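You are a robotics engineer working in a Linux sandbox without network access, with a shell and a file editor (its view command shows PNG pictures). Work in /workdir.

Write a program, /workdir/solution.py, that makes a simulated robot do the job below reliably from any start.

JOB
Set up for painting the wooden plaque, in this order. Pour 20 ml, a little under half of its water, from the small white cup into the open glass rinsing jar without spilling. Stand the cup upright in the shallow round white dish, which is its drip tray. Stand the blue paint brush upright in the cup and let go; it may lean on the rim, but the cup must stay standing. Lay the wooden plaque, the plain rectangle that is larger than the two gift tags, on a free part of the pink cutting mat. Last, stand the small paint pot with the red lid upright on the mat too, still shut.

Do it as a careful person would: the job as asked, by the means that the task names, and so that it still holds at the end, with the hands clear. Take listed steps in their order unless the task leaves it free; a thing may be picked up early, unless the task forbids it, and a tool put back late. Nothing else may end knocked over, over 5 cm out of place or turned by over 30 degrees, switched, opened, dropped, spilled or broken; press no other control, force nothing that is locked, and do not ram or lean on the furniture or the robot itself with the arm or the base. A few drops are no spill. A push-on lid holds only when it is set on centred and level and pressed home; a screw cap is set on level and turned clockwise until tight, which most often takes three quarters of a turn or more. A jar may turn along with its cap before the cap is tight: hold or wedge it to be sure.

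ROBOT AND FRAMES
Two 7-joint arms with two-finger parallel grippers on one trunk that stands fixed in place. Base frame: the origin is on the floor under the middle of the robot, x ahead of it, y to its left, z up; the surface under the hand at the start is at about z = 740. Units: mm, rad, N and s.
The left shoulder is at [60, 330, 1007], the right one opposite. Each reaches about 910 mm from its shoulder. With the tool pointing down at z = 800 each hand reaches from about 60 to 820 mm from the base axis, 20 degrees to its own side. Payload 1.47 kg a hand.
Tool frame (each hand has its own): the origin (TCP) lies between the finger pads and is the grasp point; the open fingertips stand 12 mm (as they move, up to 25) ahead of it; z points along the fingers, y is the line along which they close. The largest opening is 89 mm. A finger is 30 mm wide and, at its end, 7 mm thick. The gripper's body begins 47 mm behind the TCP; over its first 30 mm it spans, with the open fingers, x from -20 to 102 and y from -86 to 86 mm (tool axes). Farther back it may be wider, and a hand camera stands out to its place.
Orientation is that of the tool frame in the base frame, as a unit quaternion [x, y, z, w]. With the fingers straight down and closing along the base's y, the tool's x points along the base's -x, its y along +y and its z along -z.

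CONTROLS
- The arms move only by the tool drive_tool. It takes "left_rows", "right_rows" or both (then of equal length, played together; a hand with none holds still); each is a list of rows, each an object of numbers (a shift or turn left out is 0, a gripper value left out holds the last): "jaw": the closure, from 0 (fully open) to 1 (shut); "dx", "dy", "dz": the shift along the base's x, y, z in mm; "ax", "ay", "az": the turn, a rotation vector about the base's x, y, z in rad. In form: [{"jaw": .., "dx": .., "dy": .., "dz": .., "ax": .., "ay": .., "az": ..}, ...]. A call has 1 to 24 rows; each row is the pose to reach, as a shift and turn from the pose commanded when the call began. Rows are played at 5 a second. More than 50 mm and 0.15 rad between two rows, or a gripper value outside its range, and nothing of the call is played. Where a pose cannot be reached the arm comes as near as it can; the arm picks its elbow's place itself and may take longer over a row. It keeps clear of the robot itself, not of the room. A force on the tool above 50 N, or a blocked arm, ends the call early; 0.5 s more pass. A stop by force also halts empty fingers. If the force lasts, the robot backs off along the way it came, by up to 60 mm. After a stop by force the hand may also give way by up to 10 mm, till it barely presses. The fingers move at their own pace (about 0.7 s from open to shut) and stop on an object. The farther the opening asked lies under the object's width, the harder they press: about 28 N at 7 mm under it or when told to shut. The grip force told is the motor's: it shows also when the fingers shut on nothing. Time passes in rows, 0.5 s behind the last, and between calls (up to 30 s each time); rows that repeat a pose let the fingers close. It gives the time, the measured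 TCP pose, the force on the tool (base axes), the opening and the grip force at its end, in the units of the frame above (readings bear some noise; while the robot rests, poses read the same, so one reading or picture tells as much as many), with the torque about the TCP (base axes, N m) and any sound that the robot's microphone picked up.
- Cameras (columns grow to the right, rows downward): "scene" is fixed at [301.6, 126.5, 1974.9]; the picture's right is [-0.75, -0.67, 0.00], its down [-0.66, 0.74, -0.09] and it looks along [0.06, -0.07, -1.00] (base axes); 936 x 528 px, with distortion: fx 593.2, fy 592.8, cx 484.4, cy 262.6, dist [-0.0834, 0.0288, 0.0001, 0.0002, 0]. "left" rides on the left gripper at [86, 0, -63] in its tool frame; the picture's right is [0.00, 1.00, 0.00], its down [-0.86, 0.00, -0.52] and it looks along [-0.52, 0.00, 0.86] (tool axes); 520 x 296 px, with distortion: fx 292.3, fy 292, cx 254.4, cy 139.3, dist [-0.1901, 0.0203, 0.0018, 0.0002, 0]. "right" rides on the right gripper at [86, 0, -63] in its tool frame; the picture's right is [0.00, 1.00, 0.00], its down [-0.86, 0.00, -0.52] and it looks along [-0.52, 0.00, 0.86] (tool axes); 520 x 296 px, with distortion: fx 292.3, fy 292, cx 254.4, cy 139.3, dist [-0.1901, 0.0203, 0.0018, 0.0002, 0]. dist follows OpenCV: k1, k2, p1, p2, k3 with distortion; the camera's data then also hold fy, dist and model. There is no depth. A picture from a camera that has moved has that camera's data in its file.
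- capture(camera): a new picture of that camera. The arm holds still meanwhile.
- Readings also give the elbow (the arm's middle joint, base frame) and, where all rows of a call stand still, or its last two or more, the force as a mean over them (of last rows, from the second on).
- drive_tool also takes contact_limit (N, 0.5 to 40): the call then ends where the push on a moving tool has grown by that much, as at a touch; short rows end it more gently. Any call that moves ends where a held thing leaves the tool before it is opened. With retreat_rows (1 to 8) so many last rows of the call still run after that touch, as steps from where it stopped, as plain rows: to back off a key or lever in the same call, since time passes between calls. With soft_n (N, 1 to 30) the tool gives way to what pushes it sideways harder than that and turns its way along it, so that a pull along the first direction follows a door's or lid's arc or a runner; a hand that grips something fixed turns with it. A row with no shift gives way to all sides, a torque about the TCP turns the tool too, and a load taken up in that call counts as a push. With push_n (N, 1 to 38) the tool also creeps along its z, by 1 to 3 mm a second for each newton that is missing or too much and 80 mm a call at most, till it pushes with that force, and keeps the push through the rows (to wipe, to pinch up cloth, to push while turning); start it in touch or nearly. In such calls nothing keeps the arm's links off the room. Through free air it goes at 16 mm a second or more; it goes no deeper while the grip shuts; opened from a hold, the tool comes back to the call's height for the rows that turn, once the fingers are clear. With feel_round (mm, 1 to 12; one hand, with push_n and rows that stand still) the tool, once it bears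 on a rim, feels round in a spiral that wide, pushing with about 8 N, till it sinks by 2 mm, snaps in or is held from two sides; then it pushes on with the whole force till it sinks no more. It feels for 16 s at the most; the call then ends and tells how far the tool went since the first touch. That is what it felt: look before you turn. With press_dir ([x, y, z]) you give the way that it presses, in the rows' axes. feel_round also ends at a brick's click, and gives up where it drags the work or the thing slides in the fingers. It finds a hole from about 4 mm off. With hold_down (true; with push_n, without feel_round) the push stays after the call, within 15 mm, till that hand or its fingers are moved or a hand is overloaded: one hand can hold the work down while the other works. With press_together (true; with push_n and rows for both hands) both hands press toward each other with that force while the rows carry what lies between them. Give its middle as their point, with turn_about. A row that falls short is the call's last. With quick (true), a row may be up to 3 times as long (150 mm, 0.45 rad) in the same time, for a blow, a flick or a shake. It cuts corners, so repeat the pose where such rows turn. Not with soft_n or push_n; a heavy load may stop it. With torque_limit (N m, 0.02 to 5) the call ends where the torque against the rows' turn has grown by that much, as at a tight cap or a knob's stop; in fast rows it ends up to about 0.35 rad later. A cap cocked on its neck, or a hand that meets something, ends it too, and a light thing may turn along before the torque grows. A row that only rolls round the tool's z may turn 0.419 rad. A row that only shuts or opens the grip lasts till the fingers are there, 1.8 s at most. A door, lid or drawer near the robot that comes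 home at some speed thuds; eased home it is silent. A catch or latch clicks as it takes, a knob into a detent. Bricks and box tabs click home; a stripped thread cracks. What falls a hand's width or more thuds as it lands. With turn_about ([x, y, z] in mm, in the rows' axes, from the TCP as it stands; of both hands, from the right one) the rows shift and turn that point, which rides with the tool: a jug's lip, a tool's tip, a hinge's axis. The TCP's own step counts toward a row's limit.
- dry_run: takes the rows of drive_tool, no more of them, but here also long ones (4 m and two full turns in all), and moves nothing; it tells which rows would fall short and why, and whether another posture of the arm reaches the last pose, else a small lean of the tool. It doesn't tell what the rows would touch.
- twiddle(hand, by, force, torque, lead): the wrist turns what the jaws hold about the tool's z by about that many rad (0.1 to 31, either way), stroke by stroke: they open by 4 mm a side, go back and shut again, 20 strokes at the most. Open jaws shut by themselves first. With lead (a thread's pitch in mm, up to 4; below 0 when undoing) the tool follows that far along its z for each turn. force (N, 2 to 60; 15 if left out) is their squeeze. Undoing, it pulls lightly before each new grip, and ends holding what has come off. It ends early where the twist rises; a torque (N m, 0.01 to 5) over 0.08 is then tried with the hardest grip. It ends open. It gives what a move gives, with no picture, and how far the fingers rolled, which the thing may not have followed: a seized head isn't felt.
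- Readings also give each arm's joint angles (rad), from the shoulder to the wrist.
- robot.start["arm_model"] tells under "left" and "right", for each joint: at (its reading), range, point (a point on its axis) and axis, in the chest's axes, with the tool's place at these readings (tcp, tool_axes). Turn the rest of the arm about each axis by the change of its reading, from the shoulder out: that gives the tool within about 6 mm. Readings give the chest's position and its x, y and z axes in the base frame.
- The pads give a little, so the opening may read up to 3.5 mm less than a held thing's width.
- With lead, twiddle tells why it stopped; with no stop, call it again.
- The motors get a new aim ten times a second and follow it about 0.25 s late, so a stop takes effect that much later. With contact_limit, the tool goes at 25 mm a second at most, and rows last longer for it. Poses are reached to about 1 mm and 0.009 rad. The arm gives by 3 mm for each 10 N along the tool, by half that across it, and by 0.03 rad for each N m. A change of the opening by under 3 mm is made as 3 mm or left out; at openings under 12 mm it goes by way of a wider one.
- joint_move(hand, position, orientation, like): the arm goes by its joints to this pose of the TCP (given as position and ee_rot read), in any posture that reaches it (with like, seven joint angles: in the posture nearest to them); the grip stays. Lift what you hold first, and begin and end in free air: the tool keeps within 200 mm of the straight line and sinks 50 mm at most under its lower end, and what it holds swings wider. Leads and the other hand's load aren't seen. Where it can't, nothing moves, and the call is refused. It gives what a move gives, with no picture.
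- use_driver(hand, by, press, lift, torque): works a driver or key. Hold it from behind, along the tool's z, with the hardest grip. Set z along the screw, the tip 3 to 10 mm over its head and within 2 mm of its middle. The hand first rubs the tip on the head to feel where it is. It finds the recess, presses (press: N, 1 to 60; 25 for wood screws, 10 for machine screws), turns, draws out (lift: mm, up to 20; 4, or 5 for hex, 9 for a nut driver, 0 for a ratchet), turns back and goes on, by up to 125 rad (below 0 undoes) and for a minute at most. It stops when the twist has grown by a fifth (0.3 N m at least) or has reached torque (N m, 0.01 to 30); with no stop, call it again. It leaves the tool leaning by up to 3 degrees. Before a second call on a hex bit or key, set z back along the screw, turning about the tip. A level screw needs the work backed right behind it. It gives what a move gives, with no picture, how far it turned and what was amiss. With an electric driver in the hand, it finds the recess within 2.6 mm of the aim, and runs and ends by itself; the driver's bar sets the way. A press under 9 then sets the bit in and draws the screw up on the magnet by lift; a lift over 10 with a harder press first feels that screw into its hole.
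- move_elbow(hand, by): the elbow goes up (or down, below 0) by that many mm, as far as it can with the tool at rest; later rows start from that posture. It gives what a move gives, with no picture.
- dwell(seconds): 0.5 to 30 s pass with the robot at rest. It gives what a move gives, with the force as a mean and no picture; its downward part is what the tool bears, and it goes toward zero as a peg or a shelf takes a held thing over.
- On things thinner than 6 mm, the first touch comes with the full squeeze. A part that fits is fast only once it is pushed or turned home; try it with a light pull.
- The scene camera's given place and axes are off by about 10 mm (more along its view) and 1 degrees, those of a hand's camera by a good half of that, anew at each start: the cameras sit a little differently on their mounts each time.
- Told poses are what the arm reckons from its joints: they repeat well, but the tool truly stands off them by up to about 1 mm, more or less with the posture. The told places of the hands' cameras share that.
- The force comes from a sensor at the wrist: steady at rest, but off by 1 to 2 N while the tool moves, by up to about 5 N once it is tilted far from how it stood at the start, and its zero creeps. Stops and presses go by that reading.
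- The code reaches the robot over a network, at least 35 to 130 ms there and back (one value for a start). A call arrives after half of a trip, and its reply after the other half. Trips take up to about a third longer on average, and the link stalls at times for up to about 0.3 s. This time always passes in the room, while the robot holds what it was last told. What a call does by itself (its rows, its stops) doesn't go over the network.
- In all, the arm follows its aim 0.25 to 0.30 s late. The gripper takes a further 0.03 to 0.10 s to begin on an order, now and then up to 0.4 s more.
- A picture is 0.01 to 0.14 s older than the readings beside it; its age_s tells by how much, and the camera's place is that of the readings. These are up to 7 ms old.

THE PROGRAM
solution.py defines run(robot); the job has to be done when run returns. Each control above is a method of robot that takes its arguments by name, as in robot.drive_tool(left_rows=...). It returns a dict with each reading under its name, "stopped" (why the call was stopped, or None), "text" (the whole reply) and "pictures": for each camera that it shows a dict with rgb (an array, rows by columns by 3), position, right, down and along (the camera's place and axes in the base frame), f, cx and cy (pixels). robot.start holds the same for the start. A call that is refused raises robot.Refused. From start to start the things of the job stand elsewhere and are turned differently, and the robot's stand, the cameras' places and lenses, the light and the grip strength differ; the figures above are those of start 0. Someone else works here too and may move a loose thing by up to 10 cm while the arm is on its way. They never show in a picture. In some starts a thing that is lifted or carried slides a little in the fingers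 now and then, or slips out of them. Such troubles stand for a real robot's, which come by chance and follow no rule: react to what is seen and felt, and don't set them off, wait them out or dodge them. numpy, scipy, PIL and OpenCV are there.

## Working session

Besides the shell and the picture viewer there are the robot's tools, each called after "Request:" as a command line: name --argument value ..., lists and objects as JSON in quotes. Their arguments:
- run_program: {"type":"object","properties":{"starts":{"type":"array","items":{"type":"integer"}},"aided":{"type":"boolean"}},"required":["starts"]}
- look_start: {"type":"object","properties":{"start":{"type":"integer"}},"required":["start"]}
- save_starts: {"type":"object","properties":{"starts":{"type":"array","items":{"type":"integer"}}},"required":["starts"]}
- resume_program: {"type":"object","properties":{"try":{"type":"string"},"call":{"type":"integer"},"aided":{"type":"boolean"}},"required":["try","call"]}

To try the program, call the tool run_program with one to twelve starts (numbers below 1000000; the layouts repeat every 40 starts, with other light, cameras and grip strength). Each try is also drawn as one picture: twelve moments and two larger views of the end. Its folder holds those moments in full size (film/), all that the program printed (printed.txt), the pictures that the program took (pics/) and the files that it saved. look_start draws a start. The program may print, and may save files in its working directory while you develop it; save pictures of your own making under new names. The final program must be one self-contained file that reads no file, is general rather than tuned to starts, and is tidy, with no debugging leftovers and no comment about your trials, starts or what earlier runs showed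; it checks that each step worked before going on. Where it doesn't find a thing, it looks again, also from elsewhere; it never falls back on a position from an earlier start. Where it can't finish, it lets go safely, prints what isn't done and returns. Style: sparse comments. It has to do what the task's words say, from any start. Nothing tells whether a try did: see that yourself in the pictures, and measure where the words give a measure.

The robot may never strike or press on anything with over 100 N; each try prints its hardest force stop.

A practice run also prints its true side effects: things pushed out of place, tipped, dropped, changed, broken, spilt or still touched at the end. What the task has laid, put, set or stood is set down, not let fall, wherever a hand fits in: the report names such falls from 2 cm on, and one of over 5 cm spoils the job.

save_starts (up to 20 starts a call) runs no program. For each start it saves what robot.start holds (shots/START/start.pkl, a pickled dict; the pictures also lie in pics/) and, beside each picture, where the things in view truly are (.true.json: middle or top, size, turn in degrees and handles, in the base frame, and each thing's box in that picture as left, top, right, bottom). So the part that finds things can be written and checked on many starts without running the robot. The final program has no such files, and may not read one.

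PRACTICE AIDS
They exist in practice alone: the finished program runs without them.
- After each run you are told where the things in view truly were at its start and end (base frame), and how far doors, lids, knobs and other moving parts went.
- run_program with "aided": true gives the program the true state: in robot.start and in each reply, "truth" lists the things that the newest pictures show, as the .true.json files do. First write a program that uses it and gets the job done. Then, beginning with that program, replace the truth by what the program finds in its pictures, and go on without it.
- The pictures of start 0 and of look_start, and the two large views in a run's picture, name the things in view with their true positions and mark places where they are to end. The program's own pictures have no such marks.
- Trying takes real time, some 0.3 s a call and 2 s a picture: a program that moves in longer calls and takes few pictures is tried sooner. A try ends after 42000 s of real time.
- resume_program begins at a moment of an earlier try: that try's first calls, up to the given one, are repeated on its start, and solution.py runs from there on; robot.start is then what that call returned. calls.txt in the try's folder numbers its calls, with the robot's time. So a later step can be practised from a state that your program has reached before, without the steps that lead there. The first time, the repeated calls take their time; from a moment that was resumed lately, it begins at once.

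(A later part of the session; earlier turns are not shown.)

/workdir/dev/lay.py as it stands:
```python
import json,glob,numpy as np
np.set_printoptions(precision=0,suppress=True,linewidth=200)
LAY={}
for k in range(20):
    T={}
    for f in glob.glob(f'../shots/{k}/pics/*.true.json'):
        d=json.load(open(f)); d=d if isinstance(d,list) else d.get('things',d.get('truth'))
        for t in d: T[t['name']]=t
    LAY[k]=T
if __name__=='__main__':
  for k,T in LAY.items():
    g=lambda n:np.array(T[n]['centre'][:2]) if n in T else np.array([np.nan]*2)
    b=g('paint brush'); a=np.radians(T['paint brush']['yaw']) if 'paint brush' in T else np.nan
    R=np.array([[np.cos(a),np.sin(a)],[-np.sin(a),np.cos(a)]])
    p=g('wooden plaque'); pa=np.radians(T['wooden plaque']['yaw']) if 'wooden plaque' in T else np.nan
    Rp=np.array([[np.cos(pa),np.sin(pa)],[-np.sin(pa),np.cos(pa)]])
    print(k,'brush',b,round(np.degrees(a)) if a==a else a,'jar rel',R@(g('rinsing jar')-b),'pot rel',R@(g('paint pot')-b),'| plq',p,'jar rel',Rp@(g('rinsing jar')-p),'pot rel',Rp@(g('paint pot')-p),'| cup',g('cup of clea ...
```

Request:
run_program --starts '[0,1]' --aided true

```text
start 0: the program ran to its end; ended at 126 s after 93 calls; force stops 0; side effects: none; picture: runs/014_start0/film.png
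truly, at the start (base frame, mm): cup of clean water middle [316.0, -384.0, 770.0], turned 141.0 degrees; rinsing jar middle [350.0, -24.0, 782.0], turned 100.0 degrees; bead dish middle [520.0, -200.0, 752.0], turned -90.0 degrees; paint brush middle [360.0, 177.0, 745.0], turned -148.0 degrees; water cup top [316.0, -384.0, 744.0], turned 141.0 degrees; wooden plaque middle [391.0, 422.0, 743.0], turned 37.0 degrees; pink cutting mat top [750.0, 300.0, 742.0], turned -90.0 degrees; paint pot middle [510.0, 0.0, 760.0], turned -90.0 degrees; paint pot lid middle [510.0, 0.0, 776.0], turned -90.0 degrees; wooden gift tag middle [615.0, -200.0, 741.0], turned -96.0 degrees; wooden gift tag middle [610.0, -295.0, 741.0], turned -85.0 degrees; paper folding stick middle [635.0, -75.0, 743.0], turned -4.0 degrees; paper strip middle [650.0, 36.0, 740.0], its own corners [[552.0, 72.0, 740.0], [745.0, -10.0, 740.0], [749.0, -1.0, 740.0], [556.0, 81.0, 740.0]], 100% lying open; glue stick cap middle [755.0, -65.0, 816.0], turned -90.0 degrees
truly, at the end (base frame, mm): cup of clean water middle [316.0, -384.0, 770.0], turned 141.0 degrees; rinsing jar middle [350.0, -24.0, 782.0], turned 100.0 degrees; bead dish middle [520.0, -200.0, 752.0], turned -90.0 degrees; paint brush middle [459.0, 153.0, 745.0], turned -154.0 degrees; water cup top [316.0, -384.0, 744.0], turned 141.0 degrees; wooden plaque middle [391.0, 422.0, 743.0], turned 37.0 degrees; pink cutting mat top [750.0, 300.0, 742.0], turned -90.0 degrees; paint pot middle [510.0, 0.0, 760.0], turned -90.0 degrees; paint pot lid middle [510.0, 0.0, 776.0], turned -90.0 degrees; paper strip middle [650.0, 36.0, 740.0], its own corners [[552.0, 72.0, 740.0], [745.0, -10.0, 740.0], [749.0, -1.0, 740.0], [556.0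, 81.0, 740.0]], 100% lying open; paper folding stick middle [635.0, -75.0, 743.0], turned -4.0 degrees
Setback: the fingers missed the brush
Setback: the right arm fell short
Setback: the right arm fell short
Setback: the right arm fell short
Setback: the right arm fell short
Setback: the right arm fell short
Setback: the right arm fell short
Setback: the right arm fell short
Setback: the right arm fell short
Setback: the right arm fell short
Setback: the right arm fell short
Setback: the right arm fell short
Setback: the right arm fell short
Setback: the right arm fell short
Setback: the right arm fell short
Not done: standing the brush in the cup, laying the plaque on the mat, standing the pot on the mat
Setback: the right arm fell short
Setback: the right arm fell short

start 1: the program ran to its end; ended at 639 s after 576 calls; force stops 3, the hardest at 74 N; side effects: brush is still touched; picture: runs/014_start1/film.png
truly, at the start (base frame, mm): cup of clean water middle [392.0, -383.0, 770.0], turned -157.0 degrees; rinsing jar middle [266.0, -26.0, 782.0], turned 114.0 degrees; bead dish middle [457.0, -273.0, 752.0], turned -91.0 degrees; paint brush middle [396.0, 71.0, 745.0], turned 5.0 degrees; water cup top [392.0, -383.0, 744.0], turned -157.0 degrees; wooden plaque middle [468.0, 259.0, 743.0], turned 154.0 degrees; pink cutting mat top [700.0, 300.0, 742.0], turned -90.0 degrees; paint pot middle [460.0, 0.0, 760.0], turned -90.0 degrees; paint pot lid middle [460.0, 0.0, 776.0], turned -90.0 degrees; wooden gift tag middle [565.0, -200.0, 741.0], turned -96.0 degrees; paper strip middle [600.0, 36.0, 740.0], its own corners [[502.0, 72.0, 740.0], [695.0, -10.0, 740.0], [699.0, -1.0, 740.0], [506.0, 81.0, 740.0]], 100%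 lying open; wooden gift tag middle [560.0, -295.0, 741.0], turned -85.0 degrees; paper folding stick middle [585.0, -75.0, 743.0], turned -4.0 degrees; glue stick cap middle [705.0, -65.0, 816.0], turned -90.0 degrees; glue stick middle [705.0, -65.0, 778.0], turned -90.0 degrees; eraser middle [700.0, -140.0, 745.0], turned -22.0 degrees
truly, at the end (base frame, mm): cup of clean water middle [392.0, -383.0, 770.0], turned -157.0 degrees; rinsing jar middle [266.0, -26.0, 782.0], turned 114.0 degrees; bead dish middle [457.0, -273.0, 752.0], turned -91.0 degrees; paint brush middle [333.0, 380.0, 993.0], turned 49.0 degrees; water cup top [392.0, -383.0, 744.0], turned -157.0 degrees; wooden plaque middle [468.0, 259.0, 743.0], turned 154.0 degrees; pink cutting mat top [700.0, 300.0, 742.0], turned -90.0 degrees; paint pot middle [460.0, 0.0, 760.0], turned -90.0 degrees
truly, parts that move: postal scale tare button slides from 0 (shut) to 2 (open) mm: -0 at the start, -0 to -0 on the way, -0 at the end; gold ink pad lid turns from 0 (shut) to 120 (open) degrees: -0 at the start, -0 to -0 on the way, -0 at the end
Setback: the right arm was stopped: stopped in row 9 (left hand): the force on the tool passed its limit at 69 N (the readings are from after the stop) (hand on the other arm); the commanded pose is now the measured one
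Setback: the left arm fell short
Setback: row 1 steps farther than a row can; nothing moved
Setback: row 1 steps farther than a row can; nothing moved
Setback: the brush is nowhere to be seen
Setback: the left arm fell short
Setback: the right arm was stopped: stopped in row 9 (left hand): the force on the tool passed its limit at 72 N (the readings are from after the stop) (hand on the other arm); the commanded pose is now the measured one
Setback: the left arm fell short
Setback: row 1 steps farther than a row can; nothing moved
Setback: row 1 steps farther than a row can; nothing moved
Setback: the brush is nowhere to be seen
Setback: the left arm fell short
Setback: the right arm was stopped: stopped in row 9 (left hand): the force on the tool passed its limit at 74 N (the readings are from after the stop) (hand on the other arm); the commanded pose is now the measured one
Setback: the left arm fell short
Setback: row 1 steps farther than a row can; nothing moved
Setback: row 1 steps farther than a row can; nothing moved
Not done: standing the brush in the cup, laying the plaque on the mat, standing the pot on the mat
Setback: row 1 steps farther than a row can; nothing moved
Setback: row 1 steps farther than a row can; nothing moved
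```

```bash
cd /workdir/runs && cut -c1-260 014_start0/log.txt | sed -n '1,200p' | grep -v "note(" | head -90
```

```text
   0.0 > survey( L)
   2.8  joint R 0  [ 369.6 -449.9 1051.5] w 88.8 j [-0.3 -0.5 -0.   2.3 -0.   1.4 -2.2] 
   5.6  joint L 0  [ 369.4  450.3 1052.1] w 88.8 j [-0.3 -0.5 -0.   2.3 -0.   1.4 -2.2] 
   8.0  drive L 9  [ 378.4  382.4 1042. ] w 88.8 j [-0.1 -0.1 -0.1  1.9  0.1  1.9 -3. ] 
   8.0  pic 0 left
  11.2  drive L 8  [ 380.5   59.6 1041. ] w 88.8 j [ 0.3  0.2  0.3  1.6  0.2  1.8 -2.6] 
  11.2  pic 1 left
  15.5  drive L 13  [431.  179.7 981.6] w 88.8 j [ 0.  -0.3  0.1  2.4  0.6  1.1 -1.8] 
  15.5  pic 2 left
  18.6  drive L 12  [463.4 184.3 965.8] w 88.8 j [-0.3 -0.2  0.6  2.3  0.2  1.  -0. ] 
  18.6  pic 3 left
  22.8  drive L 17  [345.7 233.8 959.3] w 88.8 j [ 0.1 -0.6  0.2  2.6  0.1  1.1 -2.1] 
  22.8  pic 4 left
  24.7  drive L 6  [ 559.4  199.7 1009.9] w 88.8 j [ 0.1  0.2  0.1  1.7  0.   1.4 -2.6] 
  24.7  pic 5 left
  24.7  calibrate = [-0.5  4.1 15.2 -0.   0.  -0. ]
  24.7 > survey( R)
  36.6  drive L 1  [ 558.3  199.9 1015.1] w 88.8 j [ 0.1  0.2  0.1  1.7  0.   1.4 -2.5] 9s
  38.2  joint L 0  [ 369.1  449.7 1052. ] w 88.8 j [-0.3 -0.5 -0.   2.3 -0.   1.4 -2.2] 
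  40.6  drive R 9  [ 378.1 -383.9 1042.3] w 88.8 j [-0.1 -0.1 -0.1  1.9  0.1  1.9 -3. ] 
  40.6  pic 6 right
  43.0  drive R 8  [ 380.3  -59.1 1040.7] w 88.8 j [ 0.3  0.2  0.3  1.6  0.2  1.8 -2.6] 
  43.0  pic 7 right
  46.3  drive R 13  [ 431.  -181.4  981.4] w 88.8 j [ 0.  -0.3  0.1  2.4  0.6  1.1 -1.8] 
  46.3  pic 8 right
  49.5  drive R 12  [ 462.5 -183.1  965.4] w 88.8 j [-0.3 -0.2  0.6  2.3  0.2  1.  -0. ] 
  49.5  pic 9 right
  53.6  drive R 17  [ 345.5 -235.6  959.1] w 88.8 j [ 0.1 -0.6  0.2  2.6  0.1  1.1 -2.1] 
  53.6  pic 10 right
  55.5  drive R 6  [ 558.8 -200.4 1011.3] w 88.8 j [ 0.1  0.2  0.2  1.7  0.   1.4 -2.5] 
  55.5  pic 11 right
  55.5  calibrate = [-0.3 -2.2  1.8  0.  -0.   0. ]
  55.5 > pour()
  55.5 > stand_cup()
  55.5 > stand_brush()
  70.3  joint R 0  [ 371.1 -449.6 1052.3] w 88.8 j [-0.3 -0.5 -0.   2.3 -0.   1.4 -2.2] 11s
  70.3  > locate( R brush)
  75.4    drive R 18  [364.2 162.7 881.1] w 88.8 j [ 0.2  0.4  0.8  2.  -0.   0.6 -0.9] 
  75.4   approach = [<[365 163 881] y-75 l20>]
  75.4   pic 12 right
  75.4  < locate = S([359.4 176.2 744.5] a212 s1.00)
  75.4  > take( R brush S([359.4 176.2 744.5] a212 s1.00))
  80.2    drive R 16  [360.5 176.5 838.8] w 88.8 j [ 0.6  1.2  0.8  0.7 -0.5  1.8 -2.5] 
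  80.2   approach = [<[360 177 839] y32 l30> <[360 177 769] y32 l30>]
  80.2   pic 13 right
  82.3   drive R 1  [360.  177.1 837.9] w 34.4 j [ 0.7  1.2  0.8  0.7 -0.5  1.8 -2.5] 
  83.1   drive R 1  [360.6 178.1 838.1] w 34.4 j [ 0.7  1.2  0.8  0.7 -0.5  1.8 -2.5] 
  86.9   drive R 5 3 [361.5 177.  768.9] w 34.4 j [ 0.6  1.3  0.8  0.8 -0.5  1.7 -2.5] F [-0.6, -0.4, 0.2] stopped in row 5 (right hand): the force on the tool changed by as much as was asked; the  
  87.7   drive R 1  [361.3 176.8 770. ] w 34.4 j [ 0.6  1.3  0.8  0.8 -0.5  1.7 -2.5] 
  88.7   drive R 1  [361.4 176.8 770. ] w 0.0 j [ 0.6  1.3  0.8  0.8 -0.5  1.7 -2.5] 
  88.7  !! take( R brush S([359.4 176.2 744.5] a212 s1.00)) Snag('the fingers missed the brush')
  88.7 !! stand_brush() Snag('the fingers missed the brush')
  88.7 > recover( L)
  89.5  drive L 1  [ 370.   449.6 1051.7] w 88.8 j [-0.3 -0.5 -0.   2.3 -0.   1.4 -2.2] 
  89.5 > recover( R)
  90.5  drive R 1  [361.4 176.7 770. ] w 12.0 j [ 0.6  1.3  0.8  0.8 -0.5  1.7 -2.5] 
  92.3  drive R 6  [360.8 177.6 870.5] w 12.0 j [ 0.7  1.2  0.8  0.7 -0.4  1.9 -2.5] 
  93.5 drive R 4  [359.8 175.4 905.5] w 12.0 j [ 0.8  1.2  0.7  0.4 -0.4  2.1 -2.5] 
  93.5 > recover( R)
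  94.5  drive R 1  [359.6 175.5 905.5] w 24.0 j [ 0.8  1.2  0.7  0.4 -0.4  2.1 -2.6] 
  95.3  drive R 1  [359.4 175.3 905.3] w 24.0 j [ 0.8  1.2  0.7  0.4 -0.4  2.1 -2.5] 
  96.5 drive R 3  [358.6 173.8 917.3] w 24.0 j [ 0.8  1.2  0.7  0.4 -0.4  2.1 -2.5] 
  96.5 > stand_brush()
  97.3  drive R 3  [357.5 172.9 922.1] w 24.0 j [ 0.8  1.2  0.7  0.4 -0.4  2.1 -2.5] 
  97.3 !! stand_brush() Snag('the right arm fell short')
  97.3 > recover( L)
  98.1  drive L 1  [ 370.   449.6 1051.7] w 88.8 j [-0.3 -0.5 -0.   2.3 -0.   1.4 -2.2] 
  98.1 > recover( R)
  99.1  drive R 1  [357.5 172.8 921.9] w 36.0 j [ 0.8  1.2  0.7  0.4 -0.4  2.1 -2.5] 
 100.0  drive R 1  [357.3 172.9 922. ] w 36.0 j [ 0.8  1.2  0.7  0.4 -0.4  2.1 -2.5] 
 100.9 drive R 3  [355.9 171.2 932.2] w 36.0 j [ 0.8  1.2  0.7  0.4 -0.4  2.1 -2.5] 
 100.9 > recover( R)
 101.9  drive R 1  [356.  171.2 932.3] w 48.0 j [ 0.8  1.2  0.7  0.4 -0.4  2.1 -2.5] 
 102.7  drive R 1  [355.9 171.2 932.2] w 48.0 j [ 0.8  1.2  0.7  0.4 -0.4  2.1 -2.5] 
 103.7 drive R 2  [355.2 170.2 938.2] w 48.0 j [ 0.8  1.2  0.7  0.4 -0.4  2.1 -2.5] 
 103.7 > stand_brush()
 104.7  drive R 2  [355.1 168.6 942.7] w 48.0 j [ 0.8  1.1  0.7  0.4 -0.4  2.1 -2.5] 
 104.7 !! stand_brush() Snag('the right arm fell short')
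 104.7 > recover( L)
 105.5  drive L 1  [ 370.1  449.6 1051.7] w 88.8 j [-0.3 -0.5 -0.   2.3 -0.   1.4 -2.2] 
 105.5 > recover( R)
 106.5  drive R 1  [355.  168.6 942.5] w 60.0 j [ 0.8  1.1  0.7  0.4 -0.4  2.1 -2.5] 
 107.3  drive R 1  [355.  168.6 942.5] w 60.0 j [ 0.8  1.1  0.7  0.4 -0.4  2.1 -2.5] 
 108.2 drive R 2  [354.6 168.4 949. ] w 60.0 j [ 0.8  1.1  0.7  0.4 -0.4  2.1 -2.5] 
 108.2 > recover( R)
 109.2  drive R 1  [354.5 168.3 948.8] w 72.0 j [ 0.8  1.1  0.7  0.4 -0.4  2.1 -2.5] 
 110.0  drive R 1  [354.5 168.3 948.8] w 72.0 j [ 0.8  1.1  0.7  0.4 -0.4  2.1 -2.5] 
 111.0 drive R 2  [353.6 167.7 951.9] w 72.0 j [ 0.8  1.1  0.7  0.4 -0.4  2.1 -2.5] 
 111.0 > stand_brush()
 111.9  drive R 2  [352.4 166.3 957.4] w 72.0 j [ 0.8  1.1  0.6  0.5 -0.2  2.1 -2.6] 
```

```bash
cd /workdir/runs && cut -c1-260 014_start1/log.txt | grep -v "note(" | sed -n '38,110p'
```

```text
  75.8   approach = [<[398  56 881] y-75 l20>]
  75.8   pic 12 right
  75.8  < locate = S([398.1  71.1 744.5] a4 s0.99)
  75.8  > take( R brush S([398.1  71.1 744.5] a4 s0.99))
  80.9    drive R 16  [396.9  70.7 838.2] w 88.7 j [ 0.7  0.2  0.2  2.2 -1.   0.5  1.7] 
  80.9   approach = [<[397  71 839] y-176 l30> <[397  71 769] y-176 l30>]
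  80.9   pic 13 right
  82.3   drive R 1  [397.   70.4 838.1] w 34.1 j [ 0.7  0.2  0.2  2.2 -1.   0.5  1.7] 
  83.1   drive R 1  [395.8  70.4 837.8] w 34.1 j [ 0.7  0.2  0.2  2.2 -1.   0.5  1.7] 
  86.9   drive R 5 3 [395.7  69.5 769.7] w 34.1 j [ 0.8  0.4  0.2  2.2 -1.3  0.5  2. ] F [0.2, -0.2, 0.7] stopped in row 5 (right hand): the force on the tool changed by as much as was asked; the  
  87.7   drive R 1  [395.6  69.3 770.7] w 34.1 j [ 0.8  0.4  0.2  2.2 -1.3  0.5  2. ] 
  89.6   drive R 1  [395.7  70.5 770.6] w 9.6 j [ 0.8  0.4  0.2  2.2 -1.3  0.5  2. ] 
  89.6  < take = [396.9  70.6 744.5]
  89.6   pic 14 right
  89.6   brush_in_fingers = [[67.5  0.  69.2] 1.05 26.52]
  89.6  brush_in_hand( R) = [[67.5  0.  69.2] 1.05]
  91.0  drive R 3  [395.6  69.8 800.9] w 9.6 j [ 0.7  0.3  0.2  2.2 -1.1  0.5  1.9] 
  91.0   pic 15 right paint brush@[396.  70. 775.] tilt1 yaw5.0 rel[-12.6  -0.2  22.6]
  91.0   brush_in_fingers = [[67.8  0.  68.8] 1.05 26.53]
  91.0  brush_in_hand( R) = [[67.8  0.  68.8] 1.05]
  91.0  > locate( R cup)
  96.0    drive R 21  [ 352.7 -384.9  931.9] w 9.6 j [ 0.2 -1.2 -0.7  3.  -0.7  0.7  0.1] 6s
  96.0   approach = [<[ 353 -385  932] y-176 l30>]
  96.0   pic 16 right paint brush@[ 354. -385.  907.] tilt1 yaw5.0 rel[-11.4   0.2  22.2]
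  99.0    drive R 6  [ 356.3 -384.5 1072.9] w 9.6 j [ 0.4 -1.2 -0.4  2.7 -0.5  1.1  0.2] 
  99.0   approach = [<[ 355 -385 1072] y-176 l30>]
  99.0   pic 17 right paint brush@[ 358. -384. 1048.] tilt1 yaw5.0 rel[-11.   -0.4  22.4]
  99.0   pic 18 scene
 105.2    drive R 20  [ 749.2 -591.2  931.7] w 9.3 j [ 2.1 -0.9 -2.2  1.4 -0.6  0.7 -0.2] 6s
 105.2   approach = [<[ 749 -591  932] y-176 l30>]
 105.2   pic 19 right paint brush@[ 751. -590.  909.] tilt1 yaw4.0 rel[-9.7 -1.1 20.6]
 107.8    drive R 6  [ 751.7 -590.  1072.1] w 9.3 j [ 2.2 -0.8 -2.1  1.  -0.6  1.1 -0.2] 
 107.8   approach = [<[ 752 -591 1072] y-176 l30>]
 107.8   pic 20 right paint brush@[ 753. -590. 1049.] tilt1 yaw4.0 rel[-10.4   0.1  20.7]
 114.2    drive R 24  [ 205.6 -511.4  932.3] w 9.3 j [-0.3 -1.7 -1.   3.  -0.7  1.4 -0.5] 7s
 114.2   approach = [<[ 205 -511  932] y-176 l30>]
 114.2   pic 21 right paint brush@[ 206. -512.  909.] tilt3 yaw3.0 rel[-11.3   0.6  20.4]
 116.7    drive R 6  [ 207.7 -511.5 1073.1] w 9.3 j [-0.1 -1.5 -0.6  2.6 -0.4  1.5 -0.4] 
 116.7   approach = [<[ 208 -511 1072] y-176 l30>]
 116.7   pic 22 right paint brush@[ 209. -511. 1050.] tilt5 yaw3.0 rel[-10.3  -0.4  20.7]
 120.7    drive R 12  [ 354.3 -384.5  931.3] w 9.3 j [ 0.  -1.1 -0.5  3.1 -0.4  0.6 -0.1] 
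 120.7   approach = [<[ 354 -384  932] y-176 l30>]
 120.7   pic 23 right paint brush@[ 355. -384.  908.] tilt5 yaw3.0 rel[-11.   -0.5  20.6]
 124.0    drive R 8  [ 243.3 -451.8 1012.2] w 9.3 j [-0.1 -1.6 -0.5  2.9 -0.4  1.3 -0.3] 
 124.0   approach = [<[ 245 -451 1012] y-176 l30>]
 124.0   pic 24 right paint brush@[ 244. -452.  989.] tilt5 yaw3.0 rel[-11.    0.2  20.5]
 127.5    drive R 8  [ 354.7 -383.8  932.4] w 9.3 j [ 0.  -1.1 -0.4  3.1 -0.4  0.6 -0.1] 
 127.5   approach = [<[ 354 -384  932] y-176 l30>]
 127.5   pic 25 right paint brush@[ 355. -384.  909.] tilt5 yaw3.0 rel[-11.5   0.2  20.4]
 130.8    drive R 8  [ 485.  -452.8 1012.3] w 9.3 j [ 0.4 -0.6 -0.7  2.5 -0.3  0.6 -0.2] 
 130.8   approach = [<[ 484 -452 1012] y-176 l30>]
 130.8   pic 26 right paint brush@[ 486. -452.  989.] tilt5 yaw3.0 rel[-10.7  -0.7  20.7]
 134.9    drive R 11  [ 243.6 -270.4 1011.4] w 9.3 j [ 0.4 -1.7  0.1  3.  -0.   1.4  0.3] 
 134.9   approach = [<[ 245 -271 1012] y-177 l30>]
 134.9   pic 27 right paint brush@[ 245. -270.  988.] tilt5 yaw4.0 rel[-10.4  -0.3  21. ]
 138.6    drive R 9  [ 353.1 -383.4  932.7] w 9.3 j [ 0.1 -1.1 -0.5  3.1 -0.4  0.6 -0. ] 
 138.6   approach = [<[ 353 -383  932] y-176 l30>]
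 138.6   pic 28 right paint brush@[ 354. -383.  909.] tilt5 yaw4.0 rel[-11.   -0.3  21. ]
 142.9    drive R 9  [ 485.1 -272.9 1012.3] w 9.3 j [ 0.4 -0.5 -0.2  2.6 -0.3  0.6  0.3] 
 142.9   approach = [<[ 485 -272 1012] y-176 l30>]
 142.9   pic 29 right paint brush@[ 486. -272.  989.] tilt5 yaw4.0 rel[-10.8  -0.8  20.7]
 148.0    drive R 11  [ 245.1  -90.3 1012.2] w 9.3 j [ 0.6 -1.   0.5  2.7 -0.   1.   0.9] 
 148.0   approach = [<[ 245  -92 1012] y-176 l30>]
 148.0   pic 30 right paint brush@[246. -90. 989.] tilt5 yaw4.0 rel[-10.7  -0.2  20.6]
 152.8    drive R 14  [ 352.4 -383.6  932.4] w 9.3 j [ 0.2 -1.2 -0.6  3.1 -0.7  0.7  0.1] 
 152.8   approach = [<[ 353 -383  932] y-176 l30>]
 152.8   pic 31 right paint brush@[ 353. -383.  909.] tilt5 yaw4.0 rel[-11.1  -0.6  20.6]
 158.2    drive R 14  [ 485.3  -92.3 1012.8] w 9.3 j [ 0.6 -0.3  0.   2.3 -0.4  0.6  0.8] 6s
 158.2   approach = [<[ 485  -92 1012] y-176 l30>]
 158.2   pic 32 right paint brush@[486. -91. 989.] tilt7 yaw4.0 rel[-11.2  -1.3  21. ]
 163.7    drive R 14  [ 353.3 -383.8  931.6] w 9.3 j [ 0.2 -1.2 -0.6  3.1 -0.7  0.7  0.1] 5s
 163.7   approach = [<[ 354 -384  932] y-176 l30>]
 163.7   pic 33 right paint brush@[ 354. -384.  909.] tilt8 yaw4.0 rel[-10.7   0.2  19.9]
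```

View /workdir/runs/014_start1/film.png

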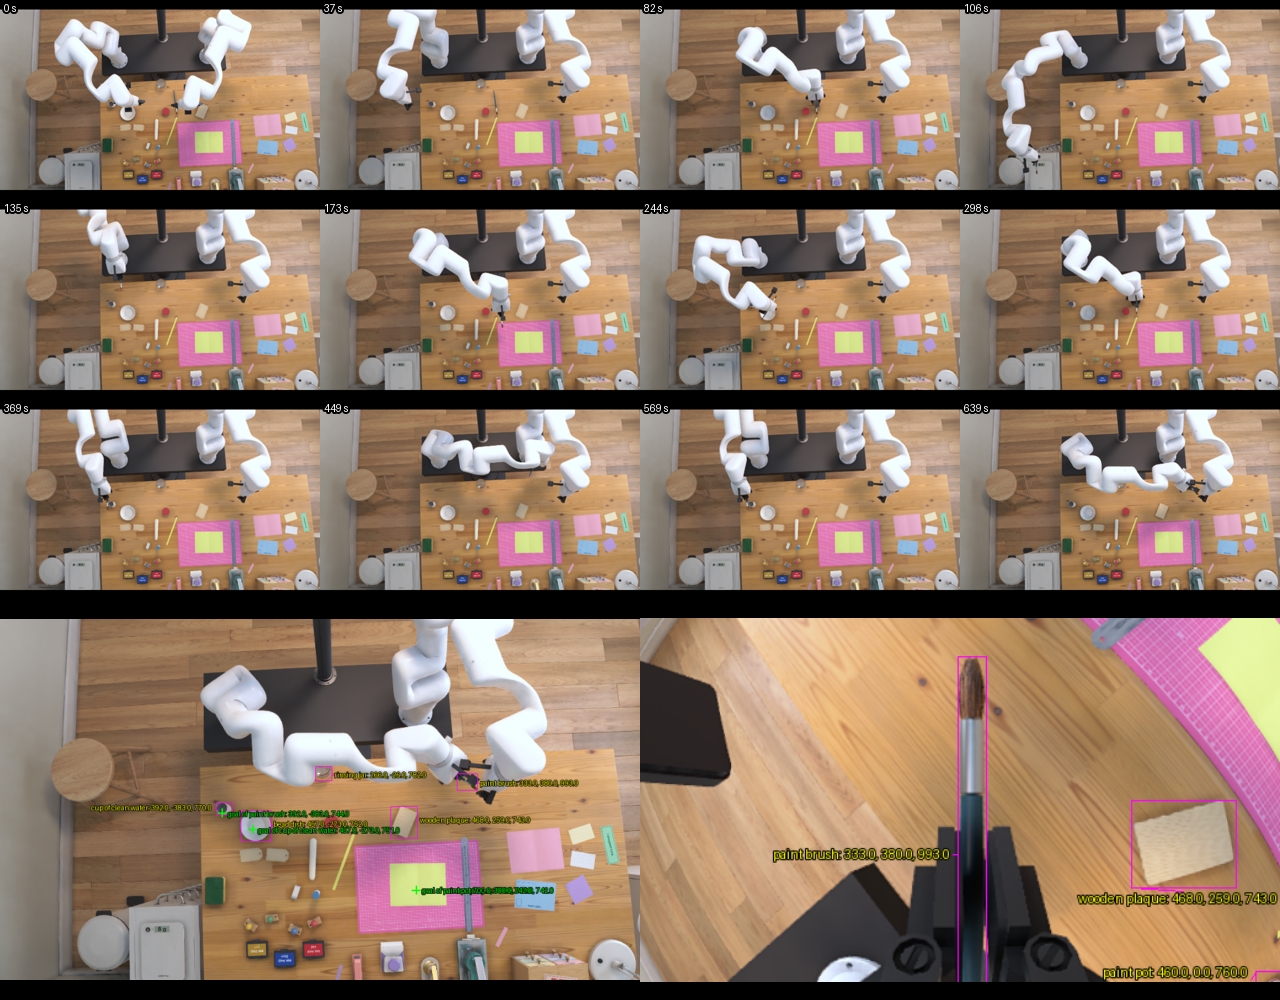

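```bash
cd /workdir/dev && python lay.py 2>/dev/null | head -30
```

```text
0 brush [360. 177.] -148 jar rel [115. 165.] pot rel [-33. 230.] | plq [391. 422.] jar rel [-301. -332.] pot rel [-159. -409.] | cup [ 316. -384.] jar [350. -24.] dish [ 520. -200.] pot [510.   0.]
1 brush [396.  71.] 5 jar rel [-138.  -85.] pot rel [ 58. -76.] | plq [468. 259.] jar rel [ 57. 345.] pot rel [-106.  236.] | cup [ 392. -383.] jar [266. -26.] dish [ 457. -273.] pot [460.   0.]
2 brush [218. 167.] 84 jar rel [-189.  -49.] pot rel [ -96. -203.] | plq [320. 115.] jar rel [159.   7.] pot rel [ 11. 110.] | cup [ 372. -347.] jar [247. -26.] dish [ 332. -225.] pot [410.  50.]
3 brush [289.   7.] 93 jar rel [-169.  -23.] pot rel [ -66. -168.] | plq [369. 289.] jar rel [ 259. -371.] pot rel [ 291. -196.] | cup [ 445. -368.] jar [ 321. -161.] dish [ 323. -351.] pot [460. -50.]
4 brush [320. -15.] 166 jar rel [ -27. -104.] pot rel [-132.  -48.] | plq [416. 222.] jar rel [ -76. -129.] pot rel [  -7. -226.] | cup [ 275. -166.] jar [371.  79.] dish [ 398. -403.] pot [460.   0.]
5 brush [ 216. -122.] -101 jar rel [38. 96.] pot rel [-108.  177.] | plq [333. 394.] jar rel [398. 412.] pot rel [233. 386.] | cup [ 430. -453.] jar [ 303. -178.] dish [ 420. -250.] pot [410. -50.]
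6 brush [384.  29.] -103 jar rel [168. -23.] pot rel [ 97. 152.] | plq [343. 251.] jar rel [ 98. 369.] pot rel [-90. 378.] | cup [ 413. -244.] jar [ 324. -130.] dish [ 487. -486.] pot [ 510. -100.]
7 brush [359. 190.] 43 jar rel [-251. -169.] pot rel [ -56. -208.] | plq [425. 391.] jar rel [  79. -508.] pot rel [ 191. -343.] | cup [ 443. -328.] jar [ 291. -105.] dish [ 479. -164.] pot [460.   0.]
8 brush [289. 107.] 138 jar rel [-169.  133.] pot rel [-165.  -72.] | plq [308. 391.] jar rel [434. 240.] pot rel [235. 290.] | cup [ 274. -209.] jar [ 325. -105.] dish [ 379. -268.] pot [460.  50.]
9 brush [339. -71.] -141 jar rel [ -84. -183.] pot rel [-139.   21.] | plq [446. 158.] jar rel [  58. -150.] pot rel [154.  39.] | cup [ 449. -352.] jar [289. 124.] dish [ 470. -200.] pot [460.   0.]
10 brush [217.  37.] -76 jar rel [338. -81.] pot rel [ 83. 178.] | plq [267. 243.] jar rel [-268. -487.] pot rel [  32. -280.] | cup [222. -98.] jar [ 220. -311.] dish [ 392. -357.] pot [410.   0.]
11 brush [346.  58.] -23 jar rel [  51. -325.] pot rel [101. -74.] | plq [281. 290.] jar rel [ -34. -550.] pot rel [ 117. -344.] | cup [ 400. -467.] jar [ 266. -261.] dish [ 420. -250.] pot [410. -50.]
12 brush [232. -41.] 83 jar rel [ 158. -126.] pot rel [  62. -172.] | plq [385. 380.] jar rel [-273.   57.] pot rel [-379.   41.] | cup [ 375. -156.] jar [376. 101.] dish [ 397. -401.] pot [410.   0.]
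13 brush [282. 214.] 2 jar rel [  29. -210.] pot rel [ 122. -168.] | plq [370. 331.] jar rel [264. 198.] pot rel [166. 230.] | cup [ 258. -131.] jar [318.   5.] dish [ 340. -352.] pot [410.  50.]
14 brush [301. 110.] 51 jar rel [-254.  -96.] pot rel [  22. -122.] | plq [380. 394.] jar rel [  80. -561.] pot rel [ 173. -299.] | cup [392. -54.] jar [ 216. -148.] dish [ 369. -319.] pot [410.  50.]
15 brush [267.  90.] -151 jar rel [183. 245.] pot rel [-106.  104.] | plq [386. 378.] jar rel [201. 578.] pot rel [ -1. 329.] | cup [198. -16.] jar [ 226. -213.] dish [ 386. -203.] pot [410.  50.]
16 brush [322. 219.] -9 jar rel [  45. -338.] pot rel [ 171. -195.] | plq [471. 238.] jar rel [391. -38.] pot rel [230.  63.] | cup [ 394. -418.] jar [ 314. -122.] dish [ 470. -200.] pot [460.   0.]
17 brush [299. 118.] -25 jar rel [  40. -157.] pot rel [175.   6.] | plq [294. 346.] jar rel [-361. -141.] pot rel [-198. -276.] | cup [ 279. -331.] jar [269. -41.] dish [397. -84.] pot [460.  50.]
18 brush [284.  51.] 157 jar rel [-71. 282.] pot rel [-136.   -2.] | plq [234. 245.] jar rel [-193.  441.] pot rel [-258.  157.] | cup [215. -49.] jar [ 239. -236.] dish [ 420. -200.] pot [410.   0.]
19 brush [261. 135.] -108 jar rel [312.  95.] pot rel [ 82. 183.] | plq [352. 315.] jar rel [106. 504.] pot rel [-52. 316.] | cup [ 282. -367.] jar [ 255. -191.] dish [ 404. -295.] pot [410.   0.]
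```

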